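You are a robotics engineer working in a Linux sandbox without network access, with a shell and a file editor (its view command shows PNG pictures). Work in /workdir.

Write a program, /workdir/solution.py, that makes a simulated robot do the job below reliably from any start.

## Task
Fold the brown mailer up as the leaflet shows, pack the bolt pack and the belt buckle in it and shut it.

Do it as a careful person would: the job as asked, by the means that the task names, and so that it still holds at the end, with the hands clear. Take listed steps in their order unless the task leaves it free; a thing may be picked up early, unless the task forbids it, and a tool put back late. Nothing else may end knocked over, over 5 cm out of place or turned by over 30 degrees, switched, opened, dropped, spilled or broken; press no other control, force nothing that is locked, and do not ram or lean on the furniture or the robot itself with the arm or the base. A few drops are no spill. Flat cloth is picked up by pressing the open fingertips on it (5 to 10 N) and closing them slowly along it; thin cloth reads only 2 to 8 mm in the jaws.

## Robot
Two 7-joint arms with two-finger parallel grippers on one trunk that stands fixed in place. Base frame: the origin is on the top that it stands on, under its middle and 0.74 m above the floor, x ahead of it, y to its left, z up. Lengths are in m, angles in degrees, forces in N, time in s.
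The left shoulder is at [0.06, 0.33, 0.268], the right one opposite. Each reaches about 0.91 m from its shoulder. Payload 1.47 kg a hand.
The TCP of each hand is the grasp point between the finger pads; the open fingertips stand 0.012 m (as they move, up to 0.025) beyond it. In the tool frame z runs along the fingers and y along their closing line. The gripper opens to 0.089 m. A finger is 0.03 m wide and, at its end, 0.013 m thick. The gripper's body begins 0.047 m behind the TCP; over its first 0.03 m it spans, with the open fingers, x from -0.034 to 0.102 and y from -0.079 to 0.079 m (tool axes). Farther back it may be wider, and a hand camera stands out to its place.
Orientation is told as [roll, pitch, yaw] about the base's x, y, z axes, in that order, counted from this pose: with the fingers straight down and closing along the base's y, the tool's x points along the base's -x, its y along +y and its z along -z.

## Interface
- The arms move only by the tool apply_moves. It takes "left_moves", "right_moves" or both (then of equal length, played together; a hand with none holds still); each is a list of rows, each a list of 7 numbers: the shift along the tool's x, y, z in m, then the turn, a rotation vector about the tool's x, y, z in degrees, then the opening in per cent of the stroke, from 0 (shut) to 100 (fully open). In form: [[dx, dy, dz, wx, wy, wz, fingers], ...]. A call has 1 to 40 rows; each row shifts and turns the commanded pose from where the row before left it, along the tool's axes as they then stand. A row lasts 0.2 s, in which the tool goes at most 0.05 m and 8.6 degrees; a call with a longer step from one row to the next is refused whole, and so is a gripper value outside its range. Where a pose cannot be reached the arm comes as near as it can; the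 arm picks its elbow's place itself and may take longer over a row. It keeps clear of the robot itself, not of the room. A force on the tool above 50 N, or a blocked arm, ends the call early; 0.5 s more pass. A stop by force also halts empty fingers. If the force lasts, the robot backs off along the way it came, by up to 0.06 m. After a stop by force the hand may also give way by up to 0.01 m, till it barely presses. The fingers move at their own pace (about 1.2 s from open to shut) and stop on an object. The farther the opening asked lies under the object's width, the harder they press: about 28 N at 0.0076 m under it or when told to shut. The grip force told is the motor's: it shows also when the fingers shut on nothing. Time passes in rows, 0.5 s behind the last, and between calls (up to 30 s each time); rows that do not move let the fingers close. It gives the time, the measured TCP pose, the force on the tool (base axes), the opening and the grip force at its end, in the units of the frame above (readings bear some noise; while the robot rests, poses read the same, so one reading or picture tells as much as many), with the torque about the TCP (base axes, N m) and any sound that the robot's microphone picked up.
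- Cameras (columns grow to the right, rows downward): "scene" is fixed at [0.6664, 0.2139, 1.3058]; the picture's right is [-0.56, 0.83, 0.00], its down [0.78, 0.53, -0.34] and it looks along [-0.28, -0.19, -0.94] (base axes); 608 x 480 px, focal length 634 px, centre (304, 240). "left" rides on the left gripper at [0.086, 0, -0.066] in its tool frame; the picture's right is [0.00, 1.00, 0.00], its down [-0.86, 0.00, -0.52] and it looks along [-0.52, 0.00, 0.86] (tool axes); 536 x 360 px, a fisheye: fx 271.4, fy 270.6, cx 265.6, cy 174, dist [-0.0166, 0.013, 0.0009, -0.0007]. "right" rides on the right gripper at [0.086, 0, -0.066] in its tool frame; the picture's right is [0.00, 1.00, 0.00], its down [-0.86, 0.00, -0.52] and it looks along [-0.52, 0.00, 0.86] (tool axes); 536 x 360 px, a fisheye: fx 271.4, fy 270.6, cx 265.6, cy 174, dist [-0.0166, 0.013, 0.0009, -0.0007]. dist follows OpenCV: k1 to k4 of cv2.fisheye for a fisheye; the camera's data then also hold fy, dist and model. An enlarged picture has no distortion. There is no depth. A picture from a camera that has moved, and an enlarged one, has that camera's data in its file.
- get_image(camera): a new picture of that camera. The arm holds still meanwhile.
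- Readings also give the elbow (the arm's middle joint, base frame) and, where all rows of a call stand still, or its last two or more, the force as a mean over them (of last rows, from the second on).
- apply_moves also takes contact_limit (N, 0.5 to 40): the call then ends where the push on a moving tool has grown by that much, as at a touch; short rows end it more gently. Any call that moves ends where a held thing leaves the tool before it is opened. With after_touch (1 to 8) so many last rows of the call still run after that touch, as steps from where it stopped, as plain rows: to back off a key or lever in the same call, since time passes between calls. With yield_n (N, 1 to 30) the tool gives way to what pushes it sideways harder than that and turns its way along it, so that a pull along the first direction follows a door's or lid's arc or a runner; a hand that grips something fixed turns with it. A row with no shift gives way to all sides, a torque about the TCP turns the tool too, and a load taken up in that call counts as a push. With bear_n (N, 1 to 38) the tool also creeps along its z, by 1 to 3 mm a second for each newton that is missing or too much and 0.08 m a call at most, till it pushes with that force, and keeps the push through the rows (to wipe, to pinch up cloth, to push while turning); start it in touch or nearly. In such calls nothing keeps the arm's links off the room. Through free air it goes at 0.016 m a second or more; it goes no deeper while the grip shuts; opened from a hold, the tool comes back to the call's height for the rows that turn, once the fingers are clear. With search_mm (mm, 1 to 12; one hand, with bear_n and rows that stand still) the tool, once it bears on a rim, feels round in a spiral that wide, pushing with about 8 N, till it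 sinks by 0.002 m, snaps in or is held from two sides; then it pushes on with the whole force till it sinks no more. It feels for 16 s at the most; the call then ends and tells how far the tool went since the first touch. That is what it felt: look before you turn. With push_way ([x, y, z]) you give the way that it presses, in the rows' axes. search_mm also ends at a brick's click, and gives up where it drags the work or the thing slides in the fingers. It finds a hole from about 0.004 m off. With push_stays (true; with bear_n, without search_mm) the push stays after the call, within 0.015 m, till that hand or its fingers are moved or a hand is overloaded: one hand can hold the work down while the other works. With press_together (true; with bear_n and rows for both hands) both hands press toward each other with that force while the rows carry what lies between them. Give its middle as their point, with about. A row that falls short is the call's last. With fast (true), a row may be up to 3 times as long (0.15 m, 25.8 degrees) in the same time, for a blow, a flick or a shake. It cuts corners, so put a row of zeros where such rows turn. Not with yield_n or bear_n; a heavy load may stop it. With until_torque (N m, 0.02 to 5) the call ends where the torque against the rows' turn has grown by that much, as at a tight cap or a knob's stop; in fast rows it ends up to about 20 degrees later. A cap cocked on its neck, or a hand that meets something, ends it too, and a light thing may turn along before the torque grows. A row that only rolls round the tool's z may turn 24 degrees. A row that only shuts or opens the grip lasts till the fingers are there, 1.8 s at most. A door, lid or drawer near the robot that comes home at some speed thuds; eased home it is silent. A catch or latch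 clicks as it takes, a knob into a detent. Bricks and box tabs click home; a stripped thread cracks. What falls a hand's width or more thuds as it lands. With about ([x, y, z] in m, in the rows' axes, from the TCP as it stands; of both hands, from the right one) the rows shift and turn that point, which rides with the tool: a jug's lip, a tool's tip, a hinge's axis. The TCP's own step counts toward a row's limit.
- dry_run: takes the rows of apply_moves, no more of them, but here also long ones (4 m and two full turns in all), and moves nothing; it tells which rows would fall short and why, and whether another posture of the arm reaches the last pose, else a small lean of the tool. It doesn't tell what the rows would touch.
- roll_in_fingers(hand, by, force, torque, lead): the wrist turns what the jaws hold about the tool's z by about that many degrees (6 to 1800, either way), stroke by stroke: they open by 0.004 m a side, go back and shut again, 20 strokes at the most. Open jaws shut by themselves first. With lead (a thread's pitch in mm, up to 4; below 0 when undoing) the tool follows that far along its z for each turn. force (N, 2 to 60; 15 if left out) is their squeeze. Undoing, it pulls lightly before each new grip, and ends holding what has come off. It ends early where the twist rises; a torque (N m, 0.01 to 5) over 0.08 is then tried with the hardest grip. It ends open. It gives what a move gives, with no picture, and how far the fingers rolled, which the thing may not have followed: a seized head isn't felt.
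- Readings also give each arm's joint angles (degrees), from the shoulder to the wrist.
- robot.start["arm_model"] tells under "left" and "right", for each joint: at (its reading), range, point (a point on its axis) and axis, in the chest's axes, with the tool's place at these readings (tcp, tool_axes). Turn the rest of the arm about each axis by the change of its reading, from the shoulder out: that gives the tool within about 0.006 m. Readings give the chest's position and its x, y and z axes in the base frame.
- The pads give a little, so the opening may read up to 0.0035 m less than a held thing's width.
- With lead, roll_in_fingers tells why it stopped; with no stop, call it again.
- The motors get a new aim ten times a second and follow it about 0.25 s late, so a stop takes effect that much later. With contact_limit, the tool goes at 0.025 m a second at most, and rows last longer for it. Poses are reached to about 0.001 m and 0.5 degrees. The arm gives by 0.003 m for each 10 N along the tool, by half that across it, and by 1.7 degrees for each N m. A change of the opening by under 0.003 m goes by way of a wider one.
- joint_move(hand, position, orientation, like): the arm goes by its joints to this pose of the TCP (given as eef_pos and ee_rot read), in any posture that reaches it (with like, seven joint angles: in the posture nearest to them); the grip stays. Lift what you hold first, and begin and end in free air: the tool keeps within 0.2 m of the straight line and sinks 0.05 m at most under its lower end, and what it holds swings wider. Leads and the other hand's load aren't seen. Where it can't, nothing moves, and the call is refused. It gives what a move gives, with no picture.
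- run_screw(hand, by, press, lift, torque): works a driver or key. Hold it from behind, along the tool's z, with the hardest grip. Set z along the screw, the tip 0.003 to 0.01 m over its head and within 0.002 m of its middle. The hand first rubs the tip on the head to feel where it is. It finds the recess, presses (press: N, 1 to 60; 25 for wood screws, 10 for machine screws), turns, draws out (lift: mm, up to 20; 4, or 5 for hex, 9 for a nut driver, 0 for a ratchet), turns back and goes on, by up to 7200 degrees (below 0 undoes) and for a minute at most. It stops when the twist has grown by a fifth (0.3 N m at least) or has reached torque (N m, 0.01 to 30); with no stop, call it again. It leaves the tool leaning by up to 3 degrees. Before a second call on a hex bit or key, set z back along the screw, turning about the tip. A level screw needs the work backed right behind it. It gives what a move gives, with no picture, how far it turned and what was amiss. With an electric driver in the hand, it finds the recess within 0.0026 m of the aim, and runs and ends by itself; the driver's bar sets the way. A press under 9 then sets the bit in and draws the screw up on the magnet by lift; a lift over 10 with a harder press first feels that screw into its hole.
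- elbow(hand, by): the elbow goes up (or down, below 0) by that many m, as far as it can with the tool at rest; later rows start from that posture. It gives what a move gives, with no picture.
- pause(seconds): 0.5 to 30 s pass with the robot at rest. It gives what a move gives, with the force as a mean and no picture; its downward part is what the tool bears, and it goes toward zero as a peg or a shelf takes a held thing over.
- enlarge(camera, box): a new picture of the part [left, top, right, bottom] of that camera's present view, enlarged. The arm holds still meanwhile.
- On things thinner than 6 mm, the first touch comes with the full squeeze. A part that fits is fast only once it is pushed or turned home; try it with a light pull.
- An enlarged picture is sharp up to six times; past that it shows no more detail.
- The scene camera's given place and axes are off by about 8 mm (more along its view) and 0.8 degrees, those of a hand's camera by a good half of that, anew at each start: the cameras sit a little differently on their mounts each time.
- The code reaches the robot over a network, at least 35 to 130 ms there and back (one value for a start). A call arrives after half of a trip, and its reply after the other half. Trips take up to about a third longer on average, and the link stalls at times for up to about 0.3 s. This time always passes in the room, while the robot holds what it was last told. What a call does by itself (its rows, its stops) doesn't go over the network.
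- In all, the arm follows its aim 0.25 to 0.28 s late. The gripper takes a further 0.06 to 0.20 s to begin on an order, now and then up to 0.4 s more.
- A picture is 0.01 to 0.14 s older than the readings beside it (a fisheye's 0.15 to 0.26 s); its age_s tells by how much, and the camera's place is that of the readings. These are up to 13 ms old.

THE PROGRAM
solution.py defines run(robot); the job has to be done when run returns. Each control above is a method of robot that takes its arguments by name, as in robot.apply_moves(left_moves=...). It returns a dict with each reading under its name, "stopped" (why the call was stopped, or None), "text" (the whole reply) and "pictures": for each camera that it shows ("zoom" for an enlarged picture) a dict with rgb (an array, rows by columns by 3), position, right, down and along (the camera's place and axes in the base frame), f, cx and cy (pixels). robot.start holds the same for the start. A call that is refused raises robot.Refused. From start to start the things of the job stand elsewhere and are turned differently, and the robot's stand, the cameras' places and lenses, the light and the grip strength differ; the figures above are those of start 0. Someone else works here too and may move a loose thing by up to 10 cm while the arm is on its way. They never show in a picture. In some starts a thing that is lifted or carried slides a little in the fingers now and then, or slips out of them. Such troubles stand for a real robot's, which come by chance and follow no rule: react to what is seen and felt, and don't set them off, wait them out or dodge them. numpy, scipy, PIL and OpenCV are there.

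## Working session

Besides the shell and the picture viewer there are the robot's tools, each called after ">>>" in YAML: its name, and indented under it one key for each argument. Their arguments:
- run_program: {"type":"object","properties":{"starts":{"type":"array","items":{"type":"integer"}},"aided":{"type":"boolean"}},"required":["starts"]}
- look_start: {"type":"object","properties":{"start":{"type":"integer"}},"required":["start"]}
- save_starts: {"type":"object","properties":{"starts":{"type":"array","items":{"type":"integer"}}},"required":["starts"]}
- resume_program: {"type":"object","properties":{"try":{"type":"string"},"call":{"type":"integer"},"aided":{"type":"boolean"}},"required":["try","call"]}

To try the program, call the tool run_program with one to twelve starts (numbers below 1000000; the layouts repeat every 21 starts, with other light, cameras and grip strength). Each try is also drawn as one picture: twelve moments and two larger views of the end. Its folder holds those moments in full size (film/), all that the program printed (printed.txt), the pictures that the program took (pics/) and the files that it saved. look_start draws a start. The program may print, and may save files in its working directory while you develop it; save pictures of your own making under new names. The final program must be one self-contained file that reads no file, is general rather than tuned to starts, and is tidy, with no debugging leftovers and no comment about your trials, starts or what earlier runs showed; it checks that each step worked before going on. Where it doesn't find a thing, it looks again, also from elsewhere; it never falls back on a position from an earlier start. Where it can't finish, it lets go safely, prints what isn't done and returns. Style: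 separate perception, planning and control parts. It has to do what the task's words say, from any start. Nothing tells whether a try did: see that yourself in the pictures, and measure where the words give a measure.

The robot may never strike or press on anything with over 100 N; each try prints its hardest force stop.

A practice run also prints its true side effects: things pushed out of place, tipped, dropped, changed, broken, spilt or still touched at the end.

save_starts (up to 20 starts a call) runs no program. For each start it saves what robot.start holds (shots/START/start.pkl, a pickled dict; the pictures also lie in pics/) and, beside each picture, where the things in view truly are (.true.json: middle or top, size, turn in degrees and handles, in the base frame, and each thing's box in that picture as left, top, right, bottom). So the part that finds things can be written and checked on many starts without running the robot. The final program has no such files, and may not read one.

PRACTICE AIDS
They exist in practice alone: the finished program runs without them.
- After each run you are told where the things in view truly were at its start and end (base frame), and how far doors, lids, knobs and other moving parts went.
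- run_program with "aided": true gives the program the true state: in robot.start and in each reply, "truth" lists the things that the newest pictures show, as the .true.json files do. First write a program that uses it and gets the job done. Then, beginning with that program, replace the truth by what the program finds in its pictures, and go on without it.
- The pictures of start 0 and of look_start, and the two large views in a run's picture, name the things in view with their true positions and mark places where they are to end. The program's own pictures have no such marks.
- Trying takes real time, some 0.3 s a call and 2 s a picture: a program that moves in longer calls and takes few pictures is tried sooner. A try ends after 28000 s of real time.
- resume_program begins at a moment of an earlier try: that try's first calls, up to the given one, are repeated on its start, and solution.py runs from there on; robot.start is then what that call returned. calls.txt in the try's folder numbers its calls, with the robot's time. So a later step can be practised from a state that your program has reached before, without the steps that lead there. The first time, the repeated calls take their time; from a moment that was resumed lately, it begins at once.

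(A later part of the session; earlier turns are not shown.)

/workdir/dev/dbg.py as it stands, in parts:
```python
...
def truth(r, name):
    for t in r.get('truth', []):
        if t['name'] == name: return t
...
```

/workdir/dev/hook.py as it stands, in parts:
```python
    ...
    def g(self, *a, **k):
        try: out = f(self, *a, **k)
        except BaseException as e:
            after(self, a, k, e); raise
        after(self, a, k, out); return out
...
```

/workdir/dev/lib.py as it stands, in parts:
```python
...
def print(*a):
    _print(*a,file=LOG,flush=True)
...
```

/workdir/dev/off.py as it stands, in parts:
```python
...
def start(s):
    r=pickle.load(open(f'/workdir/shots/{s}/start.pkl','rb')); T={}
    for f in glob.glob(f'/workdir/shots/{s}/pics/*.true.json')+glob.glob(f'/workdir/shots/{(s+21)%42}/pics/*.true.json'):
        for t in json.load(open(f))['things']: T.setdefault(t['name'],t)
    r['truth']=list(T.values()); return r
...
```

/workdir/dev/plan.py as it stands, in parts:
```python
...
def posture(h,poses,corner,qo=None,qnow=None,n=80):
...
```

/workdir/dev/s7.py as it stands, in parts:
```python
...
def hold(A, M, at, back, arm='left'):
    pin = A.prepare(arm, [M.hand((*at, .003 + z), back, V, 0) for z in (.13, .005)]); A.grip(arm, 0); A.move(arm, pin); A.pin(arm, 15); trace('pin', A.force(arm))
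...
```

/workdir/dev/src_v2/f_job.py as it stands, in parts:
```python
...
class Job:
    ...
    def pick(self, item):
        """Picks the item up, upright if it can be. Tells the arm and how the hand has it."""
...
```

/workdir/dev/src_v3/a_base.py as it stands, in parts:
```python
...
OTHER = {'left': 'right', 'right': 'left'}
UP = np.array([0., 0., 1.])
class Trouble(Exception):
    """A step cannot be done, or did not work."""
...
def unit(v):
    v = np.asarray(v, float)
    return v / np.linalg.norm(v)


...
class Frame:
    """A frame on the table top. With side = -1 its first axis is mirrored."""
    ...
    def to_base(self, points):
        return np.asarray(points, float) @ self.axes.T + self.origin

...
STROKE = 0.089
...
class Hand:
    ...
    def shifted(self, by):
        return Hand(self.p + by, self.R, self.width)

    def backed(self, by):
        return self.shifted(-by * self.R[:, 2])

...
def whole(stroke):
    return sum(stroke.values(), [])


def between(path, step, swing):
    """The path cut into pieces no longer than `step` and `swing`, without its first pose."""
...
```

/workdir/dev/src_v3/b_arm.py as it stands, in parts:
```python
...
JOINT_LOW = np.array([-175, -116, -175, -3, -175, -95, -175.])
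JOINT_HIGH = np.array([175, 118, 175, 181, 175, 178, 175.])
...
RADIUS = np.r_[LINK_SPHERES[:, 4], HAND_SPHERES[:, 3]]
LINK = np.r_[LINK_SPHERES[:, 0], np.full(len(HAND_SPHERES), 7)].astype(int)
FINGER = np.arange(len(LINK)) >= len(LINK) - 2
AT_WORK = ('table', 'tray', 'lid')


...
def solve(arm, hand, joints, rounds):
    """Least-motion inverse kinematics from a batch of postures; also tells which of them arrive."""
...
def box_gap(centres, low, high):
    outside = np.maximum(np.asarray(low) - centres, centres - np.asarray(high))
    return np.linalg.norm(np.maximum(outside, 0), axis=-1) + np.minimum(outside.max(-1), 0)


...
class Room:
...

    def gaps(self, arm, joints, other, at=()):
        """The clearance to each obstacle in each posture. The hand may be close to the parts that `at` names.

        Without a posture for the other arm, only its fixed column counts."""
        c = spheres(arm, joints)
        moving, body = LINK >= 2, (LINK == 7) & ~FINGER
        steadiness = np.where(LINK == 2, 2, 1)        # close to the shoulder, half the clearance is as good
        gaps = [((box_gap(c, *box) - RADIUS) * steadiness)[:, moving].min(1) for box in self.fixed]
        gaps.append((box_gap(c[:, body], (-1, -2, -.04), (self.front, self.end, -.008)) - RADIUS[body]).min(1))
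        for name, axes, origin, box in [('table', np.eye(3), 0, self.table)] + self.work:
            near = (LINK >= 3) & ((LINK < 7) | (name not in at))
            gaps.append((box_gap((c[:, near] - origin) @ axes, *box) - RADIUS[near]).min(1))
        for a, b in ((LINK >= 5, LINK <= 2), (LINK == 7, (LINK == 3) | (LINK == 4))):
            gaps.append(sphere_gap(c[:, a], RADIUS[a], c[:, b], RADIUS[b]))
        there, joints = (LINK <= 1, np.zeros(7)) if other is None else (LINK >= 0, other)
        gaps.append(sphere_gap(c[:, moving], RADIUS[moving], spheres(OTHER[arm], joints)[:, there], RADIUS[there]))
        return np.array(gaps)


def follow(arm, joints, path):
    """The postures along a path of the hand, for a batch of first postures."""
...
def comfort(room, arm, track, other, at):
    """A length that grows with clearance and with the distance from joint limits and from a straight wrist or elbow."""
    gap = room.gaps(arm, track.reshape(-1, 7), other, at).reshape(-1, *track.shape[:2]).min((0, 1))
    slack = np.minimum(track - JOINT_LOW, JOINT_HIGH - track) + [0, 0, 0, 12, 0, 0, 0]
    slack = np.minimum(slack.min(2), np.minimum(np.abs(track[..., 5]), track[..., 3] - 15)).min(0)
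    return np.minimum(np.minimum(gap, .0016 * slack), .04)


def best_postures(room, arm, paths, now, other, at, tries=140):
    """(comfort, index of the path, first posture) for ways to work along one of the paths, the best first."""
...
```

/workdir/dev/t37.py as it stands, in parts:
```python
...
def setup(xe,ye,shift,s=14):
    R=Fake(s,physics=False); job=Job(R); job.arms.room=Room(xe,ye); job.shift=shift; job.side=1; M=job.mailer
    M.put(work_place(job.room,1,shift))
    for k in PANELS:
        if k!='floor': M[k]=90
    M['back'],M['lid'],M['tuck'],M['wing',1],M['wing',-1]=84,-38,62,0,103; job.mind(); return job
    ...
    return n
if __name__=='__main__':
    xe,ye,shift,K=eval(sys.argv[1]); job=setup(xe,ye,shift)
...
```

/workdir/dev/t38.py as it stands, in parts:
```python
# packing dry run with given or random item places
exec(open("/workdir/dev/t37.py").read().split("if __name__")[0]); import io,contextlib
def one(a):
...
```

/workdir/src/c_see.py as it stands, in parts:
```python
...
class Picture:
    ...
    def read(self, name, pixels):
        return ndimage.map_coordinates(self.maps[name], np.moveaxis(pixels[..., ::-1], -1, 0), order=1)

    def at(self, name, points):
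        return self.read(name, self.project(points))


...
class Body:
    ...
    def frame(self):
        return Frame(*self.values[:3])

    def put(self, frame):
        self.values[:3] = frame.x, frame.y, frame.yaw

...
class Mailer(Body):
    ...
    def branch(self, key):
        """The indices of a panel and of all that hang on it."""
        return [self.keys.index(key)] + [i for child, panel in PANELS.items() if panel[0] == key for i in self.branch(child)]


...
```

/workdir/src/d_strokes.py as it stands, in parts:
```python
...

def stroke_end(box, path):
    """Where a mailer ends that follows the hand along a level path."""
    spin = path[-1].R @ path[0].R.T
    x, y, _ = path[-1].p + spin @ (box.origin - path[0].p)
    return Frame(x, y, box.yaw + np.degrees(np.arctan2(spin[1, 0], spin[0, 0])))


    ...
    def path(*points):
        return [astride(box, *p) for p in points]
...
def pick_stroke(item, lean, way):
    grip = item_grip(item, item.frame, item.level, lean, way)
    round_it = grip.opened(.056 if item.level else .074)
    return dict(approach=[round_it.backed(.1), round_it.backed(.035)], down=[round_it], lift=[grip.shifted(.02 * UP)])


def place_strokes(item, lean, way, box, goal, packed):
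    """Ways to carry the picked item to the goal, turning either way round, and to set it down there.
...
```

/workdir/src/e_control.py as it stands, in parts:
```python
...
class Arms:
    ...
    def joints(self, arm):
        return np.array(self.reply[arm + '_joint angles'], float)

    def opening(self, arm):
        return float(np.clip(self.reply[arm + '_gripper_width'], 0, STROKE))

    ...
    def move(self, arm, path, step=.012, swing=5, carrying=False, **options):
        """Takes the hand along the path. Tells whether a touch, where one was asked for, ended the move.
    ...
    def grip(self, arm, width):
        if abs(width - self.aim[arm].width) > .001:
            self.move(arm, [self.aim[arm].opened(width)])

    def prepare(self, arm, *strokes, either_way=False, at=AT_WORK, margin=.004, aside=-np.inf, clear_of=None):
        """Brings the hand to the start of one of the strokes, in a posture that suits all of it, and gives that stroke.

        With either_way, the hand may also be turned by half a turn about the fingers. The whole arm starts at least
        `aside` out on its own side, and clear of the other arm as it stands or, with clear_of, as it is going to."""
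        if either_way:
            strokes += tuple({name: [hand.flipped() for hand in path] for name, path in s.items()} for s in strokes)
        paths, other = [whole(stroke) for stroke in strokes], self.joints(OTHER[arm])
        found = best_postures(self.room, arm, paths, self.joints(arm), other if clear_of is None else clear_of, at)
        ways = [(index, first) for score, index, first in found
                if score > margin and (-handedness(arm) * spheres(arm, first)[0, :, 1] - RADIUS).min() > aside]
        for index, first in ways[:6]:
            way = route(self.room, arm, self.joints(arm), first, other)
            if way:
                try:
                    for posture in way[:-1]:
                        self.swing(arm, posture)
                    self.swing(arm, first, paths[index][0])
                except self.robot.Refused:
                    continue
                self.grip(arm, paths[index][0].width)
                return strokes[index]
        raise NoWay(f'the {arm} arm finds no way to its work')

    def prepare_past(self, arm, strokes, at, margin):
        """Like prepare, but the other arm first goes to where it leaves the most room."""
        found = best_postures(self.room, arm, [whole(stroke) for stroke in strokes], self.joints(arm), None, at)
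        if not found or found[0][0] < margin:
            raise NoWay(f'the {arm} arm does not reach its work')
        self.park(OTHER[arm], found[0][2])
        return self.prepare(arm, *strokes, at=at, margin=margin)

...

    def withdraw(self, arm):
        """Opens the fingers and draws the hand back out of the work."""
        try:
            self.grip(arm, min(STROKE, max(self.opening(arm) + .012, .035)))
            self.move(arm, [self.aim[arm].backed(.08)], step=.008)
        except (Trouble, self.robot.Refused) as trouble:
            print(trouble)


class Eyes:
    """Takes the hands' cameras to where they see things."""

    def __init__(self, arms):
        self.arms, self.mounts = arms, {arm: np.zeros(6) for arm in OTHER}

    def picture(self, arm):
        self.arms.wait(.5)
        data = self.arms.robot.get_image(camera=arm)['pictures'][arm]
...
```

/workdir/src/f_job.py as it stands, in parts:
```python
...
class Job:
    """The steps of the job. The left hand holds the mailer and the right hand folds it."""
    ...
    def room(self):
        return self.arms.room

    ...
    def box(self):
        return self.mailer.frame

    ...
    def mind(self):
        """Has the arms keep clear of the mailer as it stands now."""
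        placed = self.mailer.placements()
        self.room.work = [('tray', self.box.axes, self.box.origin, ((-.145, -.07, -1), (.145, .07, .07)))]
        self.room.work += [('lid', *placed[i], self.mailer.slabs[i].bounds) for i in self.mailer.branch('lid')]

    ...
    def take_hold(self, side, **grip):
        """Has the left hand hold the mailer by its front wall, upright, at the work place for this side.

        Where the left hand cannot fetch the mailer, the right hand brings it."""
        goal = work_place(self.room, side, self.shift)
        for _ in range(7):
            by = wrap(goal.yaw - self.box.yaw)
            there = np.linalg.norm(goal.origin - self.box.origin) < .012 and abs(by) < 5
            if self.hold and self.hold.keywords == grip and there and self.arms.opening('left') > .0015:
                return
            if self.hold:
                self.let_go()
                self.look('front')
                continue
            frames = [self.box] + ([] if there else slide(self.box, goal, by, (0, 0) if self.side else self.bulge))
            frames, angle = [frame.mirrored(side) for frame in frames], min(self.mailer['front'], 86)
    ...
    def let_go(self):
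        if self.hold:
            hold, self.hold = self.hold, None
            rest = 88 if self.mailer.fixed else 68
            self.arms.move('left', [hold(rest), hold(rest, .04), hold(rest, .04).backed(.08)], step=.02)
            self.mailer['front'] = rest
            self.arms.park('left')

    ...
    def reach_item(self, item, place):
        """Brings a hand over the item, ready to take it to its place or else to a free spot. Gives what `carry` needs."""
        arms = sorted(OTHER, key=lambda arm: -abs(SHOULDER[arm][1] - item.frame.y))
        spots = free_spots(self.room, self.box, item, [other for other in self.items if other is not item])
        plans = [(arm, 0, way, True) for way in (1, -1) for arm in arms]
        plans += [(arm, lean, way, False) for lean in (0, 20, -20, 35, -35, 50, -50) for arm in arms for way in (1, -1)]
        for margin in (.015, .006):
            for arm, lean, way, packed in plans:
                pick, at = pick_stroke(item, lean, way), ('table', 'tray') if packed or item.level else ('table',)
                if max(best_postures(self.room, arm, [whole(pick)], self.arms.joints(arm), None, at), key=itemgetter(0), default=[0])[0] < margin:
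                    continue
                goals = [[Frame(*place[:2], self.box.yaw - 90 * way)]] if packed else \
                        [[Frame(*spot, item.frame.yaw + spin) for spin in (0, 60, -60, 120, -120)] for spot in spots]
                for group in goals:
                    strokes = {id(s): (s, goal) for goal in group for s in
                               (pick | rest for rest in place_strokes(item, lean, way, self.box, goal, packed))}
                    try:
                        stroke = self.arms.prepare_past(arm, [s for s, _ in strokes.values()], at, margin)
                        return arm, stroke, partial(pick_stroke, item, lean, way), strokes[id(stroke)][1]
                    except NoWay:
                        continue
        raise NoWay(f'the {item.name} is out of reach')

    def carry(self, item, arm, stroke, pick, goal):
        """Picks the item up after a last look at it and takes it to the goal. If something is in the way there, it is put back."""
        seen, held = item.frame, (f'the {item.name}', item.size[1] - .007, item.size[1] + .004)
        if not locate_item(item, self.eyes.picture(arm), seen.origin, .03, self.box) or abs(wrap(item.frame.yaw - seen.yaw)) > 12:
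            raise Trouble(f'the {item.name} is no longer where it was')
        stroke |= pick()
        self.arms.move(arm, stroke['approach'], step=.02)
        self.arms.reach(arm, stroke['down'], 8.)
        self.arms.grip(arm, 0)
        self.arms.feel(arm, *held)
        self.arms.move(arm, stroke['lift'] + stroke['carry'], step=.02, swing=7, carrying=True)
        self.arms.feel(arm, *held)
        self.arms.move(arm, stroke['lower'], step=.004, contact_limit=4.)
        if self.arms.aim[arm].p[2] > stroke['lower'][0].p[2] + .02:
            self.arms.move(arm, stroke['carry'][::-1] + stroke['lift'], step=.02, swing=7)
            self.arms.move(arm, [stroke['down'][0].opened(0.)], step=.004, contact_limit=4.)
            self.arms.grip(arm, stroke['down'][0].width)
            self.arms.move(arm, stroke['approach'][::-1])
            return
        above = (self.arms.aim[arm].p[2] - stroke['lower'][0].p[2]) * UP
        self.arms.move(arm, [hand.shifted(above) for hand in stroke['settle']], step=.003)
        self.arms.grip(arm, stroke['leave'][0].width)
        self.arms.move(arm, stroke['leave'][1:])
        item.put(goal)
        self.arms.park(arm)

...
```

```bash
cd /workdir; cat runs/047*/log.txt | grep -v "prepare\|fit p" | cut -c1-170 | head -24
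```

```text
RESUMED at 318.4 state 319.6 5
STEP 5 setting the back wall upright t318 
STEP 6 locking the first side wall t318 
  t329 r roll_wall<f approach F[0 0 0] w0.0002 pack[0.244, -0.44, 0.009]y-138t0 buckle[0.114, 0.23, 0.011]y22t0 M0.266,-0.065,-60 bw=75 fw=90 lbe=-12 rbe=85 rfe=92 row=3 
  t333 r roll_wall<f lift F[1 0 0] w0.0342 M0.266,-0.065,-60 rbe=89 riw=4 row=88 rwt=4 
  t336 r roll_wall<f bend F[ 1 -2  5] w0.0282 M0.266,-0.064,-60 rbe=95 rfe=96 riw=10 row=91 rwt=47 
  t338 r roll_wall<f crease F[-4 -6 24] w0.0197 M0.267,-0.064,-60 rbe=100 rfe=101 riw=30 rwt=66 
  t345 r roll_wall<f roll F[ 4  3 15] w0.0469 M0.265,-0.066,-60 rbe=89 rfe=92 riw=94 row=88 rwt=48 
  t348 r roll_wall<f squeeze F[-4 12  0] w0.0456 M0.267,-0.072,-61 tilt1 fw=92 riw=104 rwt=42 
  t350 r roll_wall<f draw F[-2 10 10] w0.0460 M0.266,-0.071,-61 tilt1 fw=90 riw=108 rwt=39 
   STOP stopped in row 7 (right hand): the held thing left the tool; the commanded pose is now the measured one
  t353 r roll_wall<f release F[1 0 2] w0.0299 M0.267,-0.064,-60 bw=74 rbe=86 riw=68 row=55 
   STOP stopped in row 10 (right hand): the force on the tool passed its limit at 56 N (the readings are from after the stop); the commanded pose is now the measured on
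  t356 r roll_wall<f press F[-2  0  4] w0.0001 M0.267,-0.064,-60 rbe=90 riw=78 row=49 rwt=38 the right arm did not get through: stopped in row 10 (right hand): the force 
TROUBLE Trouble('the right arm did not get through: stopped in row 10 (right hand): the force on the tool passed its limit at 56 N (the readings are from after the stop);
  t358 r withdraw<recover  F[1 0 0] w0.0347 M0.267,-0.064,-60 rbe=86 riw=68 row=53 
  t360 r withdraw<recover  F[-1  0  1] w0.0347 M0.268,-0.064,-60 riw=61 
 SEEN p01 [  0.2688  -0.0647 -59.9154] err [ 0.8 -0.7  0.1] fw=89/89 bw=75/74 l=-37/? rfe=88/92 rbe=88/86 row=0/52 riw=0/61 lbe=0/-12 
STEP 6 locking the first side wall t364 
  t366 l let_go<take_hold  F[0 1 0] w0.0027 M0.268,-0.064,-60 fw=72 the left arm did not get through: it fell short
TROUBLE Trouble('the left arm did not get through: it fell short')
  t368 l withdraw<recover  F[0 0 0] w0.0352 M0.268,-0.064,-60 fw=65 
  t369 l withdraw<recover  F[0 0 0] w0.0352 M0.268,-0.064,-60  the left arm did not get through: it fell short
 SEEN p02 [  0.2661  -0.0641 -60.3136] err [-1.9 -0.1 -0.3] fw=68/65 bw=71/74 l=-33/? rfe=88/92 rbe=89/85 row=0/51 riw=0/61 lbe=0/-12 
```

```bash
cd /workdir; cat runs/047*/log.txt | grep -v "fit p" | cut -c1-200 | tail -n +24
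```

```text
  t368 l withdraw<recover  F[0 0 0] w0.0352 M0.268,-0.064,-60 fw=65 
  t369 l withdraw<recover  F[0 0 0] w0.0352 M0.268,-0.064,-60  the left arm did not get through: it fell short
  t370 r prepare pictures<find_mailer [ 16 -36  14 139  19  74 102]
 SEEN p02 [  0.2661  -0.0641 -60.3136] err [-1.9 -0.1 -0.3] fw=68/65 bw=71/74 l=-33/? rfe=88/92 rbe=89/85 row=0/51 riw=0/61 lbe=0/-12 
STEP 6 locking the first side wall t371 
  t374 r prepare park<take_hold [ 15 -16  -7 126  -2  70   9]
    heard: thud, thud
  t378 l prepare<take_hold  F[ 0 -1 -1] w0.0502  
  t378 l prepare take_hold<roll_wall [ -20  -34   82  138 -128  -34  -34]
  t382 l reach<take_hold  F[ 0 -1  0] w0.0502  
  t383 l take_hold<roll_wall  F[1 0 0] w0.0002  
  t385 l withdraw<take_hold  F[0 0 0] w0.0350  
  t387 l withdraw<take_hold  F[ 0 -1  0] w0.0350  
  t392 l prepare park<take_hold [-62 -27  48 126  21  74 -23]
  t395 r prepare pictures<find_mailer [  9 -38  19 139  23  75  99]
  t398 r prepare pictures<find_mailer [ 14 -25  20 129  16  76  78]
  t403 r prepare pictures<find_mailer [  4 -45  30 140  26  78 132]
  t406 r prepare pictures<find_mailer [-16  -4  11 128  34  89 148]
  t411 r prepare pictures<find_mailer [ 23  22  24  81  -2 104 145]
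  t417 r prepare pictures<find_mailer [137 -87 -18 168 -55 105  96]
 SEEN p08 [  0.2661  -0.0641 -60.3136] err [-473.9  163.9  112.7] fw=68/? bw=71/? l=-33/? rfe=88/? rbe=89/? the mailer is not found
TROUBLE Trouble('the mailer is not found')
```

View /workdir/runs/047_start3/film.png

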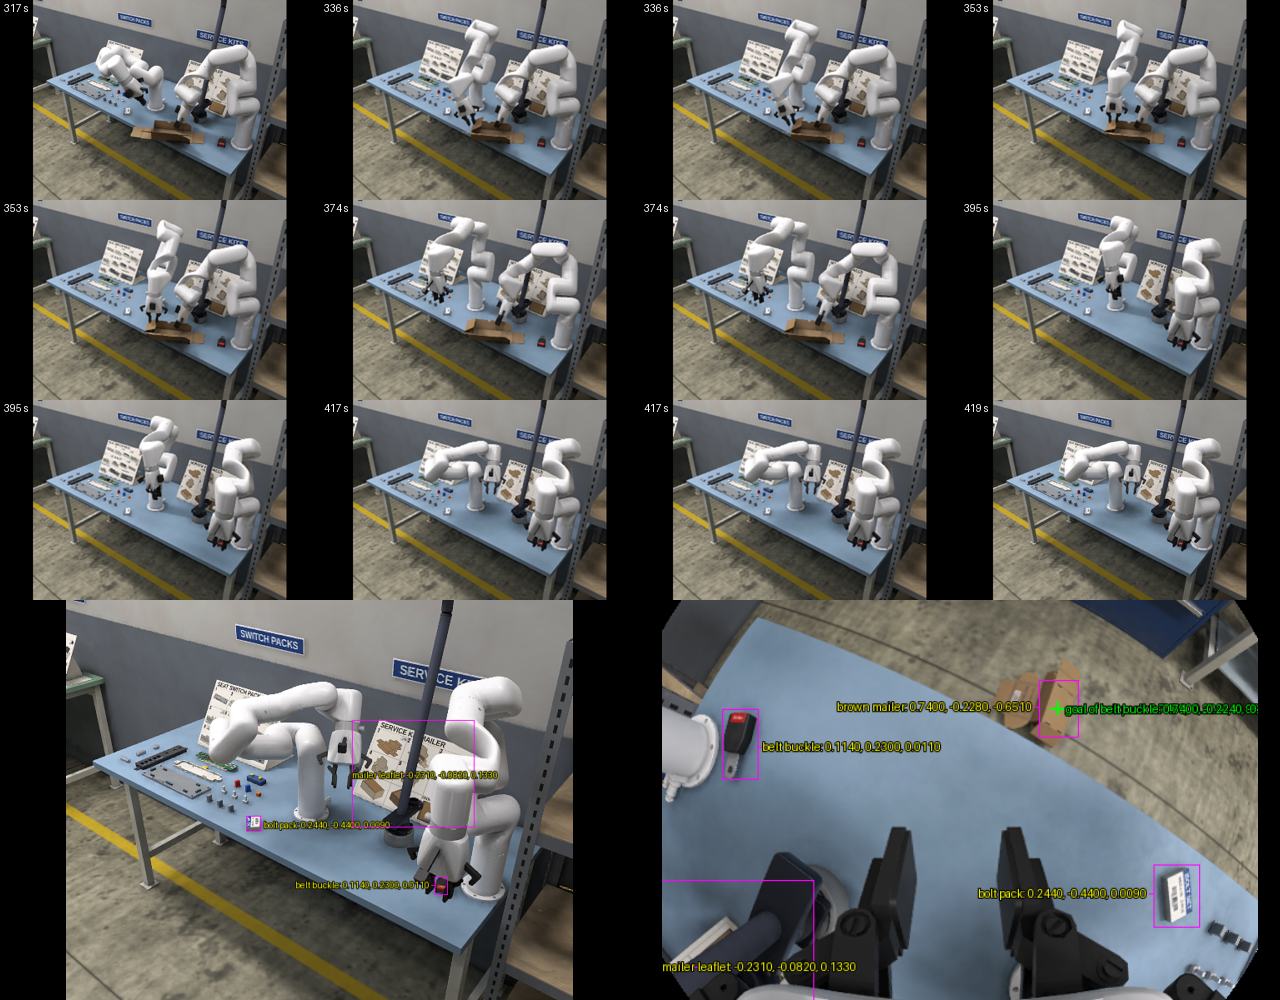

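```bash
cd /workdir
python - <<'E'
p='src/e_control.py'; s=open(p).read()
a=s.index('    def withdraw'); b=s.index('class Eyes')
s=s[:a]+'''    def in_work(self, arm):
        return self.room.gaps(arm, self.joints(arm), None)[self.room.work_rows].min(initial=1) < -.012

    def withdraw(self, arm):
        """Opens the fingers and draws the hand out of the work, backwards or else upwards."""
        self.grip(arm, min(STROKE, max(self.opening(arm) + .012, .035)))
        back = -self.aim[arm].R[:, 2]
        for way in (back, UP, unit(UP + U), unit(back + UP)):
            try:
                self.move(arm, [self.aim[arm].shifted(.08 * way)], step=.008)
            except (Trouble, self.robot.Refused) as trouble:
                print(trouble)
            if not self.in_work(arm):
                return
        raise Trouble(f'the {arm} hand does not come free')


'''+s[b:]
s=s.replace('''        if either_way:
            strokes +=''','''        if self.in_work(arm):
            self.withdraw(arm)
        if either_way:
            strokes +=''')
s=s.replace('''        return self.room.gaps(arm, self.joints(arm), None)[self.room.work_rows].min(initial=1) < -.012''','''        return self.room.depth_in_work(self.aim[arm].p) > .008''')
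open(p,'w').write(s)
p='src/b_arm.py'; s=open(p).read()
s=s.replace('''    def gaps(self''','''    def depth_in_work(self, point):
        return max((-box_gap((point - origin) @ axes, *box) for _, axes, origin, box in self.work), default=0)

    def gaps(self''')
open(p,'w').write(s)
p='src/f_job.py'; s=open(p).read()
s=s.replace('''            rest = 88 if self.mailer.fixed else 68
            self.arms.move('left', [hold(rest), hold(rest, .04), hold(rest, .04).backed(.08)], step=.02)
            self.mailer['front'] = rest
''','''            self.arms.move('left', [hold(87)])
            self.arms.grip('left', .056)
            self.mailer['front'] = 90 if self.mailer.fixed else 65
            self.arms.move('left', [self.arms.aim['left'].backed(.08)], step=.02)
''')
s=s.replace('''            there = np.linalg.norm(goal.origin - self.box.origin) < .012 and abs(by) < 5''','''            there = np.linalg.norm(goal.origin - self.box.origin) < (.02 if self.hold else .01) and abs(by) < (7 if self.hold else 4)''')
open(p,'w').write(s)
E
export OMP_NUM_THREADS=1 OPENBLAS_NUM_THREADS=1; cat dev/t37.py | head -20; time python dev/t38.py "[0,9]"
```

```text
# map of direct packing feasibility
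exec(open("/workdir/dev/off.py").read()); exec(open("/workdir/dev/fake.py").read()); import time
from multiprocessing import Pool
def setup(xe,ye,shift,s=14):
    R=Fake(s,physics=False); job=Job(R); job.arms.room=Room(xe,ye); job.shift=shift; job.side=1; M=job.mailer
    M.put(work_place(job.room,1,shift))
    for k in PANELS:
        if k!='floor': M[k]=90
    M['back'],M['lid'],M['tuck'],M['wing',1],M['wing',-1]=84,-38,62,0,103; job.mind(); return job
def direct(job,item,u):
    out=[]
    for arm in OTHER:
        best=-1
        for way in (1,-1):
            goal=Frame(*job.box.to_base((u,0,0))[:2],job.box.yaw-90*way)
            st=[pick_stroke(item,0,way)|r for r in place_strokes(item,0,way,job.box,goal,True)]
            f=best_postures(job.room,arm,[whole(s) for s in st],job.arms.joints(arm),None,('table','tray'),tries=60)
            best=max([best]+[c for c,_,_ in f])
            if best>.02: break
        out.append(best)
0 (0.37, 0.49) 0.00 P[   0.28   -0.28 -139.  ] B[ 0.25  0.32 23.  ] cpu5 [l 0 1 box 15] | [r 0 1 box 15] |
9 (0.37, 0.54) 0.00 P[  0.2   -0.32 159.  ] B[ 0.27  0.39 89.  ] cpu14 -prepl [l 0 -1 [0.21 0.17] 15] [r 0 1 box 15]   !! kin right [False] 0.090 [   5.  -20.   46.  152.   20.   44. -175.]
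  !! kin right [False] 0.096 [   7.  -19.   40.  152.   18.   44. -175.]
  !! kin right [False] 0.103 [  11.  -17.   34.  153.   14.   43. -175.]
  !! kin right [False] 0.105 [  13.
real	0m14.402s
user	0m16.488s
sys	0m2.285s
```

```bash
cd /workdir; export OMP_NUM_THREADS=1 OPENBLAS_NUM_THREADS=1; grep -n "kin" dev/fake.py | head; cat > dev/t40.py <<'E'
exec(open("/workdir/dev/t37.py").read().split("if __name__")[0])
job=setup(.37,.54,0); job.mailer['back']=85; job.mailer['wing',-1]=105; job.mind()
for it,u,v in ((job.items[1],-.031,(.21,.17,89)),(job.items[1],-.031,(.29,.2,27)),(job.items[0],.03,(.28,-.28,-139))):
  it.put(Frame(*v))
  for arm in OTHER:
    for way in (1,-1):
        goal=Frame(*job.box.to_base((u,0,0))[:2],job.box.yaw-90*way)
        st=[pick_stroke(it,0,way)|r for r in place_strokes(it,0,way,job.box,goal,True)]
        f=best_postures(job.room,arm,[whole(s) for s in st],job.arms.joints(arm),None,('table','tray'))
        if f:
            c,i,q=f[0]; T=follow(arm,q,whole(st[i]))[0][:,0]; G=job.room.gaps(arm,T,None,('table','tray'))
            print(it.name,v,arm,way,i,'%.4f'%c,np.round(q),np.round(T[-1]),[(k,round(1000*g.min()),int(g.argmin()),len(g)) for k,g in enumerate(G) if g.min()<.022],'lim',np.minimum(T-JOINT_LOW,JOINT_HIGH-T).min().round())
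print([w[0] for w in job.room.work],[job.mailer.keys[i] for i in job.mailer.branch('lid')])
E
python dev/t40.py
```

```text
1:# own rough MuJoCo model of card + floating grippers, with the robot's API (kinematic arms)
85:        b,qa,da,act,fy=s.ids[h]; s.aim[h]=s.cmd[h]; s.d.qpos[qa:qa+3]=s.cmd[h][0]; s.d.qpos[qa+3:qa+7]=Rotation.from_matrix(s.cmd[h][1]).as_quat(scalar_first=True); mujoco.mj_kinematics(s.m,s.d)
121:                if not ok[0] or g<.003: print('  !! kin',h,ok,'%.3f'%g,np.round(q[0]))
belt buckle (0.21, 0.17, 89) left 1 1 0.0138 [ 21. -59.  24. 174.  23.  64. 113.] [ 75.   1. -13. 134.   0.  45. -88.] [(16, 14, 41, 46)] lim 0.0
belt buckle (0.21, 0.17, 89) left -1 1 -0.0173 [ -36.  -36.   57.  153. -143.  -55.   81.] [ -84.  -41.  120.  100. -141.  -63.   52.] [(13, 0, 28, 33), (14, 0, 31, 33), (16, -17, 28, 33)] lim 21.0
belt buckle (0.21, 0.17, 89) right 1 0 0.0138 [ 74.  20.   0. 107.  -0.  53. -15.] [  53.  -15.    2.  151.    1.   44. -156.] [(16, 14, 27, 32)] lim 19.0
belt buckle (0.21, 0.17, 89) right -1 1 -0.0173 [  27.   32.   55.  106.  -31.   59. -174.] [  -1.  -10.   52.  142.   12.   45. -168.] [(13, 0, 28, 33), (14, 0, 31, 33), (16, -17, 28, 33)] lim 1.0
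belt buckle (0.29, 0.2, 27) left 1 0 0.0138 [ 23. -31.   2. 162.   1.  49.  51.] [ 78.   1. -16. 134.   0.  45. -88.] [(14, 17, 12, 32), (16, 14, 27, 32)] lim 13.0
belt buckle (0.29, 0.2, 27) left -1 0 -0.0173 [-56.  29.  99. 137. 144. -54.  94.] [ 17.  39.  57. 100. 143. -62. 117.] [(13, 0, 27, 32), (14, 0, 30, 32), (16, -17, 27, 32)] lim 15.0
belt buckle (0.29, 0.2, 27) right 1 3 0.0138 [ 79.  31. -18.  93.  10.  58.  32.] [  62.  -15.   -8.  151.   -3.   44. -153.] [(8, 16, 20, 33), (16, 14, 28, 33)] lim 19.0
belt buckle (0.29, 0.2, 27) right -1 1 -0.0173 [  55.   30.   12.   93.   -7.   58. -137.] [  45.   -6.    6.  142.    1.   44. -159.] [(13, 0, 28, 33), (14, 0, 31, 33), (16, -17, 28, 33)] lim 16.0
bolt pack (0.28, -0.28, -139) left 1 0 0.0176 [ 39.  51.  50.  73. -39.  72. -50.] [ -3.  27.  67. 119. -31.  54. -69.] [(13, 18, 27, 32), (16, 22, 27, 32)] lim 59.0
bolt pack (0.28, -0.28, -139) left -1 1 0.0176 [ 49.  45.  32.  75. -24.  67. 124.] [ -9.  39.  77. 118. -44.  61. -60.] [(13, 18, 27, 32), (16, 22, 27, 32)] lim 49.0
bolt pack (0.28, -0.28, -139) right 1 0 0.0176 [-77.  43. 114. 150. 134. -61.  31.] [-17.  34.  79. 123. 139. -58.  55.] [(13, 18, 27, 32), (16, 22, 27, 32)] lim 25.0
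bolt pack (0.28, -0.28, -139) right -1 1 0.0176 [ -5. -48.  20. 171.  18.  57. -42.] [-34. -51.  73. 146.  54.  67. 152.] [(6, 22, 24, 32), (13, 18, 27, 32), (16, 22, 27, 32)] lim 4.0
['tray', 'lid', 'lid', 'lid', 'lid'] ['lid', 'tuck', ('wing', 1), ('wing', -1)]
```

```bash
cd /workdir; export OMP_NUM_THREADS=1 OPENBLAS_NUM_THREADS=1; python - <<'E'
p='src/b_arm.py'; s=open(p).read()
s=s.replace('''AT_WORK = ('table', 'tray', 'lid')
''','''# By how much the hand may come closer to each part than the arm may.
AT_WORK, AT_PACKING, AT_TABLE, IN_AIR = (dict(table=a, tray=b, lid=c) for a, b, c in ((1, 1, 1), (1, 1, .015), (1, 0, 0), (0, 0, 0)))
''')
s=s.replace("def gaps(self, arm, joints, other, at=()):","def gaps(self, arm, joints, other, at=IN_AIR):")
s=s.replace('''"""The clearance to each obstacle in each posture. The hand may be close to the parts that `at` names.

        Without a posture for the other arm, only its fixed column counts."""''','''"""The clearance to each obstacle in each posture. Without a posture for the other arm, only its fixed column counts."""''')
s=s.replace('''            near = (LINK >= 3) & ((LINK < 7) | (name not in at))
            gaps.append((box_gap((c[:, near] - origin) @ axes, *box) - RADIUS[near]).min(1))''','''            gaps.append((box_gap((c - origin) @ axes, *box) - RADIUS + at[name] * (LINK == 7))[:, LINK >= 3].min(1))''')
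open(p,'w').write(s)
p='src/e_control.py'; s=open(p).read()
s=s.replace("at=()","at=IN_AIR")
open(p,'w').write(s)
p='src/f_job.py'; s=open(p).read()
s=s.replace("('table', 'tray') if packed or item.level else ('table',)","AT_PACKING if packed or item.level else AT_TABLE")
open(p,'w').write(s)
E
sed -i "s/at=())/at=IN_AIR)/" dev/t38.py; sed -i "s/('table','tray')/AT_PACKING/g" dev/t37.py dev/t40.py; sed -n 105,135p dev/fake.py; python dev/t38.py "[9,0,3,11,17,12]"
```

```text
            a={h:s.cmd[h] for h in W}
            for h in W:
                row=np.array(W[h][i]); assert np.linalg.norm(row[:3])<=.05 and np.linalg.norm(row[3:6])<=8.6
                s.g[h]=row[6]*.00089
            n=10 if not contact_limit else max(10,int(max(np.linalg.norm(W[h][i][:3]) for h in W)/.0005))
            for j in range(1,n+1) if s.physics else [n]:
                for h in W: row=np.array(W[h][i]); p,R=a[h]; s.cmd[h]=(p+R@row[:3]*j/n,R@Rotation.from_rotvec(np.radians(row[3:6])*j/n).as_matrix())
                s.run(.02 if s.physics else .2)
                if contact_limit and any(np.linalg.norm(s.F[h]-F0[h])>contact_limit for h in W): stopped='changed by as much'
                if any(np.linalg.norm(s.F[h])>50 for h in W): stopped='force'
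                if stopped: break
            if all(not any(W[h][i][:6]) for h in W):
                for _ in range(18):
                    if any(abs(s.w[h]-(s.g[h] or -.006))>1e-4 for h in W) and s.physics: s.run(.1)
            for h in W:
                q,ok=solve(h,Hand(*s.cmd[h],0),s.q[h],10); s.q[h]=q[0]; g=s.room.gap(h,q,s.q[OTHER[h]],('table','work'))[0]; s.mingap=min(s.mingap,g)
                if not ok[0] or g<.003: print('  !! kin',h,ok,'%.3f'%g,np.round(q[0]))
            if stopped:
                for h in W: s.cmd[h]=s.pose(h)
                break
        s.run(.5); s.snap(); return s.reply(stopped)
    def joint_move(s,hand,position,orientation,like):
        s.cmd[hand]=(np.array(position),Rotation.from_euler('xyz',orientation,degrees=True).as_matrix()@FINGERS_DOWN); s.t+=np.abs(like-s.q[hand]).max()/50; s.q[hand]=np.array(like); s.teleport(hand); s.run(.1); q=s.quiet; s.quiet=True; r=s.reply(None); s.quiet=q; return r
    def pause(s,seconds):
        s.run(min(seconds,1)); s.t+=max(0,seconds-1); th=np.degrees(s.d.qpos[s.qa]); s.th0+=np.maximum(.6*th-2-s.th0,0)*(th>0)*(1-np.exp(-max(0,seconds-1)/3)); s.run(.2); return s.reply(None)
    def snap(s): s.film.append((s.d.geom_xpos.copy(),s.d.geom_xmat.copy()))
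    def draw(s,idx,az=-30,el=30,centre=None,scale=1300,cols=4,size=(320,300)):
        from scipy.spatial import ConvexHull
        m=s.m; w=bearing(az,el); rt=unit(np.cross(UP,w)); up=np.cross(w,rt); rows=-(-len(idx)//cols); out=Image.new('RGB',(size[0]*cols,size[1]*rows))
        for n,k in enumerate(idx):
            X,Rm=s.film[k]; c=np.array(centre if centre is not None else X[1]+[0,0,.05]); zb=np.full(size[::-1],-9.); im=np.full((size[1],size[0],3),230,np.uint8); gy,gx=np.mgrid[:size[1],:size[0]]multiprocessing.pool.RemoteTraceback: 
"""
Traceback (most recent call last):
  File "/workdir/dev/t38.py", line 19, in one
    job.arms.room=Room(.37,.54 if ye>.5 else .49); job.mind(); job.arms.park('right'); job.arms.prepare('left',dict(a=[Frame(0,0,0).hand((.4,.1,.4),UP,U,.08)]),either_way=True,at=IN_AIR); job.arms.room=Room(xe,ye); job.mind(); job.arms.park('left')
                                                                                       ~~~~~~~~~~~~~~~~^^^^^^^^^^^^^^^^^^^^^^^^^^^^^^^^^^^^^^^^^^^^^^^^^^^^^^^^^^^^^^^^^^^^^^^^^^^^^^^^^^^
  File "/workdir/dev/t38.py", line 11, in prep
    try: o=_prep(a,arm,*st,**k)
           ~~~~~^^^^^^^^^^^^^^^
  File "/workdir/src/e_control.py", line 89, in prepare
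    self.grip(arm, paths[index][0].width)
    ~~~~~~~~~^^^^^^^^^^^^^^^^^^^^^^^^^^^^
  File "/workdir/src/e_control.py", line 65, in grip
    self.move(arm, [self.aim[arm].opened(width)])
    ~~~~~~~~~^^^^^^^^^^^^^^^^^^^^^^^^^^^^^^^^^^^^
  File "/workdir/src/e_control.py", line 44, in move
    self.note(self.robot.apply_moves(**{arm + '_moves': rows}, **options))
              ~~~~~~~~~~~~~~~~~~~~~~^^^^^^^^^^^^^^^^^^^^^^^^^^^^^^^^^^^^^
  File "<string>", line 120, in apply_moves
  File "/workdir/dev/dbg.py", line 23, in <lambda>
    Room.gap = lambda *a, **k: Room.gaps(*a, **k).min(0)
                               ~~~~~~~~~^^^^^^^^^
  File "/workdir/src/b_arm.py", line 120, in gaps
    gaps.append((box_gap((c - origin) @ axes, *box) - RADIUS + at[name] * (LINK == 7))[:, LINK >= 3].min(1))
                                                               ~~^^^^^^
TypeError: tuple indices must be integers or slices, not str
"""

The above exception was the direct cause of the following exception:

Traceback (most recent call last):
  File "/workdir/dev/t38.py", line 34, in <module>
    for s,o in zip(eval(sys.argv[1]),Pool(2,maxtasksperchild=1).imap(one,cases)): print(s,o,flush=True)
               ~~~^^^^^^^^^^^^^^^^^^^^^^^^^^^^^^^^^^^^^^^^^^^^^^^^^^^^^^^^^^^^^^
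TypeError: tuple indices must be integers or slices, not str
```

```bash
cd /workdir; export OMP_NUM_THREADS=1 OPENBLAS_NUM_THREADS=1; sed -i "s/('table','work'))/AT_WORK)/" dev/fake.py; python dev/t38.py "[9,0,3,11,17,12]" 2>&1 | cut -c1-260 | tail -20
```

```text
9 (0.37, 0.54) 0.00 P[  0.2   -0.32 159.  ] B[ 0.27  0.39 89.  ] cpu25 -prepl [l 0 -1 [0.21 0.17] 15] [r 0 1 box 15]   !! kin right [False] 0.090 [   5.  -20.   46.  152.   20.   44. -175.]
  !! kin right [False] 0.096 [   7.  -19.   40.  152.   18.   44. -175.]
  !! kin right [False] 0.103 [  11.  -17.   34.  153.   14.   43. -175.]
  !! kin right [False] 0.105 [  13.
0 (0.37, 0.49) 0.00 P[   0.28   -0.28 -139.  ] B[ 0.25  0.32 23.  ] cpu8 [l 0 1 box 15] | [r 0 1 box 15] |
3 (0.32, 0.39) 0.00 P[   0.24   -0.44 -138.  ] B[ 0.11  0.23 22.  ] cpu59 [r 0 1 box 15] | -prepr -prepr -prepr -prepr -prepr -prepr [l 35 -1 [0.26 0.2 ] 15] [r 0 1 box 15] |
11 (0.37, 0.54) 0.00 P[  0.14  -0.24 129.  ] B[  0.18   0.38 -35.  ] cpu53 [r 35 1 [0.21 0.17] 6] [r 0 1 box 15] | [r 0 1 [0.29 0.2 ] 15] [r 0 1 box 15] |
17 (0.37, 0.54) 0.00 P[ 0.29 -0.26 -9.  ] B[  0.19   0.37 -44.  ] cpu10 [l 0 1 box 15] | [r 0 1 box 15] |
12 (0.37, 0.54) 0.00 P[ 0.12 -0.2  47.  ] B[  0.22   0.4  142.  ] cpu47 -prepl -prepl -prepl [l 20 1 [ 0.29 -0.36] 15] [r 0 1 box 15] | [l 0 -1 [0.29 0.2 ] 15] [r 0 1 box 15] |
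```

```bash
cd /workdir; export OMP_NUM_THREADS=1 OPENBLAS_NUM_THREADS=1; cat > dev/t41.py <<'E'
exec(open("/workdir/dev/t38.py").read().split("if __name__")[0].replace("[:300]","[:3000]"))
_carry=Job.carry
def carry(job,item,arm,stroke,pick,goal):
    q=job.arms.joints(arm); P=whole(stroke)
    T=follow(arm,q,P)[0][:,0]; print('\n',item.name,arm,'q',np.round(q),'\n',np.round(T[::4]),np.round(T[-1]))
    P2=whole(stroke|pick()); print([round(float(np.linalg.norm(a.p-b.p)+np.abs(a.R-b.R).max()),3) for a,b in zip(P,P2)][:5])
    for h in between(P,.01,3): q=solve(arm,h,q,10)[0][0]
    print('fine',np.round(q))
    _carry(job,item,arm,stroke,pick,goal)
Job.carry=carry
r=start(9); g=lambda n:(lambda t:(*t['centre'][:2],t['yaw']) if t else (.2,.38,30))(truth(r,n))
print(one((CORNER[9],0,g('bolt pack'),g('belt buckle'))))
E
python dev/t41.py | cut -c1-200 | head -50
```

```text
Traceback (most recent call last):
  File "/workdir/dev/t41.py", line 1, in <module>
    exec(open("/workdir/dev/t38.py").read().split("if __name__")[0].replace("[:300]","[:3000]"))
    ~~~~^^^^^^^^^^^^^^^^^^^^^^^^^^^^^^^^^^^^^^^^^^^^^^^^^^^^^^^^^^^^^^^^^^^^^^^^^^^^^^^^^^^^^^^^
  File "<string>", line 2
    exec(open("/workdir/dev/t37.py").read().split("
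                                                  ^
SyntaxError: unterminated string literal (detected at line 2)
```

```bash
cd /workdir; export OMP_NUM_THREADS=1 OPENBLAS_NUM_THREADS=1; sed -i '1s/.*/exec(open("\/workdir\/dev\/t38.py").read().split("\\nif __name__")[0].replace("[:300]","[:3000]"))/' dev/t41.py; python dev/t41.py | cut -c1-200 | head -50
```

```text
(0.37, 0.54) 0.00 P[  0.2   -0.32 159.  ] B[ 0.27  0.39 89.  ] cpu22 -prepl [l 0 -1 [0.21 0.17] 15] 
 bolt pack left q [ 69.  44.  14.  70. -10.  67.  62.] 
 [[ 69.  44.  14.  70. -10.  67.  62.]
 [ 70.  50.  13.  74. -12.  57.  63.]
 [ 65.  31.  15.  95.  -9.  55.  61.]
 [ 56.   8.  16. 128.  -3.  44.  53.]
 [ 53. -16.  12. 154.   5.  42.  39.]
 [ 46. -46.   1. 174.   1.  52.  25.]
 [ 46. -24.   1. 179.   1.  25.  25.]
 [ 46. -42.   1. 176.   1.  46.  25.]] [ 46. -47.   1. 173.   1.  54.  25.]
[0.0, 0.0, 0.0, 0.0, 0.0]
fine [ 47. -47.  -0. 173.  -0.  54.  26.]
[r 0 1 box 15] 
 bolt pack right q [ 27.  25.  51. 112. -24.  54. -69.] 
 [[  27.   25.   51.  112.  -24.   54.  -69.]
 [  32.   33.   44.  115.  -33.   45.  -63.]
 [  24.   24.   53.  117.  -25.   51.  -75.]
 [  17.   19.   60.  125.  -22.   48.  -90.]
 [   7.   12.   70.  132.  -16.   45. -107.]
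 [ -17.   15.   95.  138.  -21.   45. -117.]
 [ -56.   32.  112.  149.  -39.   51. -124.]
 [ -49.   27.   86.  152.  -50.   37. -130.]
 [ -65.   32.  106.  150.  -42.   48. -135.]] [ -69.   35.  113.  148.  -40.   55. -135.]
[0.0, 0.0, 0.0, 0.0, 0.0]
fine [  14.  -16.   30.  150.   12.   45. -175.]
  !! kin right [False] 0.090 [   5.  -20.   46.  152.   20.   44. -175.]
  !! kin right [False] 0.096 [   7.  -19.   40.  152.   18.   44. -175.]
  !! kin right [False] 0.103 [  11.  -17.   34.  153.   14.   43. -175.]
  !! kin right [False] 0.105 [  13.  -16.   32.  153.   13.   42. -175.]
  !! kin right [False] 0.106 [  14.  -16.   31.  153.   12.   41. -175.]
  !! kin right [False] 0.105 [  14.  -15.   31.  153.   12.   40. -175.]
  !! kin right [False] 0.112 [  13.  -15.   31.  151.   11.   42. -175.]
  !! kin right [False] 0.115 [  14.  -16.   30.  150.   11.   45. -175.]
| [l 0 1 box 15] 
 belt buckle left q [-46. -48.  26. 169.  23.  58.  49.] 
 [[-46. -48.  26. 169.  23.  58.  49.]
 [-46. -30.  33. 175.  29.  34.  48.]
 [-39. -48.  27. 172.  24.  55.  37.]
 [-24. -51.  25. 173.  23.  57.  17.]
 [ -9. -52.  25. 174.  23.  57.  -2.]
 [  6. -50.  25. 173.  23.  57. -20.]
 [ 20. -46.  25. 171.  22.  54. -40.]
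 [ 32. -41.  25. 169.  21.  51. -61.]
 [ 42. -35.  24. 166.  18.  48. -83.]
 [ 39. -14.  26. 150.   9.  42. -92.]
 [ 37.  15.  25. 137. -12.  30. -78.]
 [ 34.   5.  29. 136.  -4.  40. -85.]] [ 33.   1.  29. 134.  -1.  45. -87.]
[0.0, 0.0, 0.0, 0.0, 0.0]
fine [ 36.   1.  26. 134.  -1.  45. -87.]
|
```

```bash
cd /workdir; python - <<'E'
p='src/b_arm.py'; s=open(p).read()
s=s.replace('''    slack = np.minimum(slack.min(2), np.minimum(np.abs(track[..., 5]), track[..., 3] - 15)).min(0)
''','''    shoulder = np.hypot(track[..., 1], np.abs(track[..., 2]) - 90) - 12
    slack = np.min([slack.min(2), shoulder, track[..., 3] - 15, np.abs(track[..., 5])], (0, 1))
''')
s=s.replace("from joint limits and from a straight wrist or elbow.","from joint limits and singular postures.")
open(p,'w').write(s)
p='src/f_job.py'; s=open(p).read()
s=s.replace('''                    strokes = {id(s): (s, goal) for goal in group for s in
                               (pick | rest for rest in place_strokes(item, lean, way, self.box, goal, packed))}
                    try:
                        stroke = self.arms.prepare_past(arm, [s for s, _ in strokes.values()], at, margin)
                        return arm, stroke, partial(pick_stroke, item, lean, way), strokes[id(stroke)][1]
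''','''                    strokes = [pick | rest for goal in group for rest in place_strokes(item, lean, way, self.box, goal, packed)]
                    try:
                        return arm, self.arms.prepare_past(arm, strokes, at, margin), partial(pick_stroke, item, lean, way)
''')
s=s.replace("def carry(self, item, arm, stroke, pick, goal):","def carry(self, item, arm, stroke, pick):")
s=s.replace("        item.put(goal)\n","        item.put(stroke_end(item.frame, stroke['down'] + stroke['settle']))\n")
open(p,'w').write(s)
p='src/d_strokes.py'; s=open(p).read()
s=s.replace('''def stroke_end(box, path):
    """Where a mailer ends that follows the hand along a level path."""''','''def stroke_end(frame, path):
    """Where a thing ends that follows the hand along a level path."""''').replace('''spin @ (box.origin - path[0].p)
    return Frame(x, y, box.yaw +''','''spin @ (frame.origin - path[0].p)
    return Frame(x, y, frame.yaw +''')
open(p,'w').write(s)
E
cat dev/viz.py dev/pk.py; grep -n "fit p.*buckle\|TROUBLE" runs/044_start9/log.txt runs/044_start0/log.txt | cut -c1-100 | tail -42 | awk '{printf "%s %s %s %s| ", $3,$4,$5,$6}'
```

```text
from PIL import Image,ImageDraw
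def overlay(p,rgb,bodies,k=1.5,crop=None,label=''):
    im=cv2.resize((rgb*(.55+.45*p.maps['clear'][...,None])).astype(np.uint8),None,fx=k,fy=k,interpolation=cv2.INTER_CUBIC)
    for b in bodies:
        idx,n,e,f=match_edges(b,p,3); q=p.project(b.rim()[idx,0]); ok=f&(np.abs(((e-q)*n).sum(1))<1.5)
        for a,o in zip(q,ok): cv2.circle(im,tuple(np.round(((a+.5)*k-.5)*16).astype(int)),14,(0,255,0) if o else (255,0,0),-1,cv2.LINE_AA,4)
    I=Image.fromarray(im)
    if crop: I=I.crop([int(c*k) for c in crop])
    ImageDraw.Draw(I).text((4,4),label,fill=(255,255,0)); return I
def sheet(L,cols):
    w,h=L[0].size; out=Image.new('RGB',(w*cols,h*-(-len(L)//cols)))
    for i,I in enumerate(L): out.paste(I,(i%cols*w,i//cols*h))
    out.save('/workdir/pics/a.png')
exec(open('/workdir/dev/off.py').read()); exec(open('/workdir/dev/viz.py').read())
def load(run):
    return [pickle.load(open(f,'rb')) for f in sorted(glob.glob(f'/workdir/runs/{run}/p[0-9]*.pkl'))]
def pic(d,mount=None): return Picture(d['data'],d['mount'] if mount is None else mount,robot_spheres(d['reading']))
def fine_pose(things):
    """Mailer pose from the pivots and centres that ride with the floor (flat panels only)."""
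    K={'front wall':((0,-.0565),(0,-.0879)),'back wall':((0,.0565),(0,.0879))}
    for s,n in((1,'right'),(-1,'left')): K.update({n+' outer wall':((s*.0933,0),(s*.1248,0)),n+' wall top':(None,(s*.1596,0)),n+' inner wall':(None,(s*.1945,0))})
    A=[];B=[]
    for t in things:
        n=t['name'].replace('brown mailer ','')
        if t['name']=='brown mailer': A.append((0,0)); B.append(t['centre'][:2])
        if n in K:
            if K[n][0]: A.append(K[n][0]); B.append(t['pivot'][:2])
            if abs(t['now'])<2 and t['centre'][2]<.004: A.append(K[n][1]); B.append(t['centre'][:2])
    if len(A)<3: return np.full(3,np.nan)
    A=np.array(A)@[1,1j]; B=np.array(B)@[1,1j]; z=((B-B.mean())*(A-A.mean()).conj()).sum(); z/=abs(z); c=B.mean()-z*A.mean()
    return np.array([c.real,c.imag,np.degrees(np.angle(z))])
def err(v,T): e=v[:3]-T; return np.array([*(e[:2]*1000),wrap(e[2])]).round(2)
p11 belt buckle 0.82| p35 belt buckle 0.70| p36 belt buckle 0.60| p38 belt buckle 0.70| p39 belt buckle 0.61| right hand has not| p41 belt buckle 0.62| p42 belt buckle 0.59| p44 belt buckle 0.60| p45 belt buckle 0.61| p47 belt buckle 0.62| p48 belt buckle 0.59| p50 belt buckle 0.62| p51 belt buckle 0.55| belt buckle is no| p53 belt buckle 0.59| p54 belt buckle 0.59| p56 belt buckle 0.66| p57 belt buckle 0.59| p59 belt buckle 0.60| belt buckle is no| p11 belt buckle 0.60| p34 belt buckle 0.72| p35 belt buckle 0.53| belt buckle is no| p37 belt buckle 0.70| p38 belt buckle 0.55| p40 belt buckle 0.56| belt buckle is no| p43 belt buckle 0.57| belt buckle is no| 
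```

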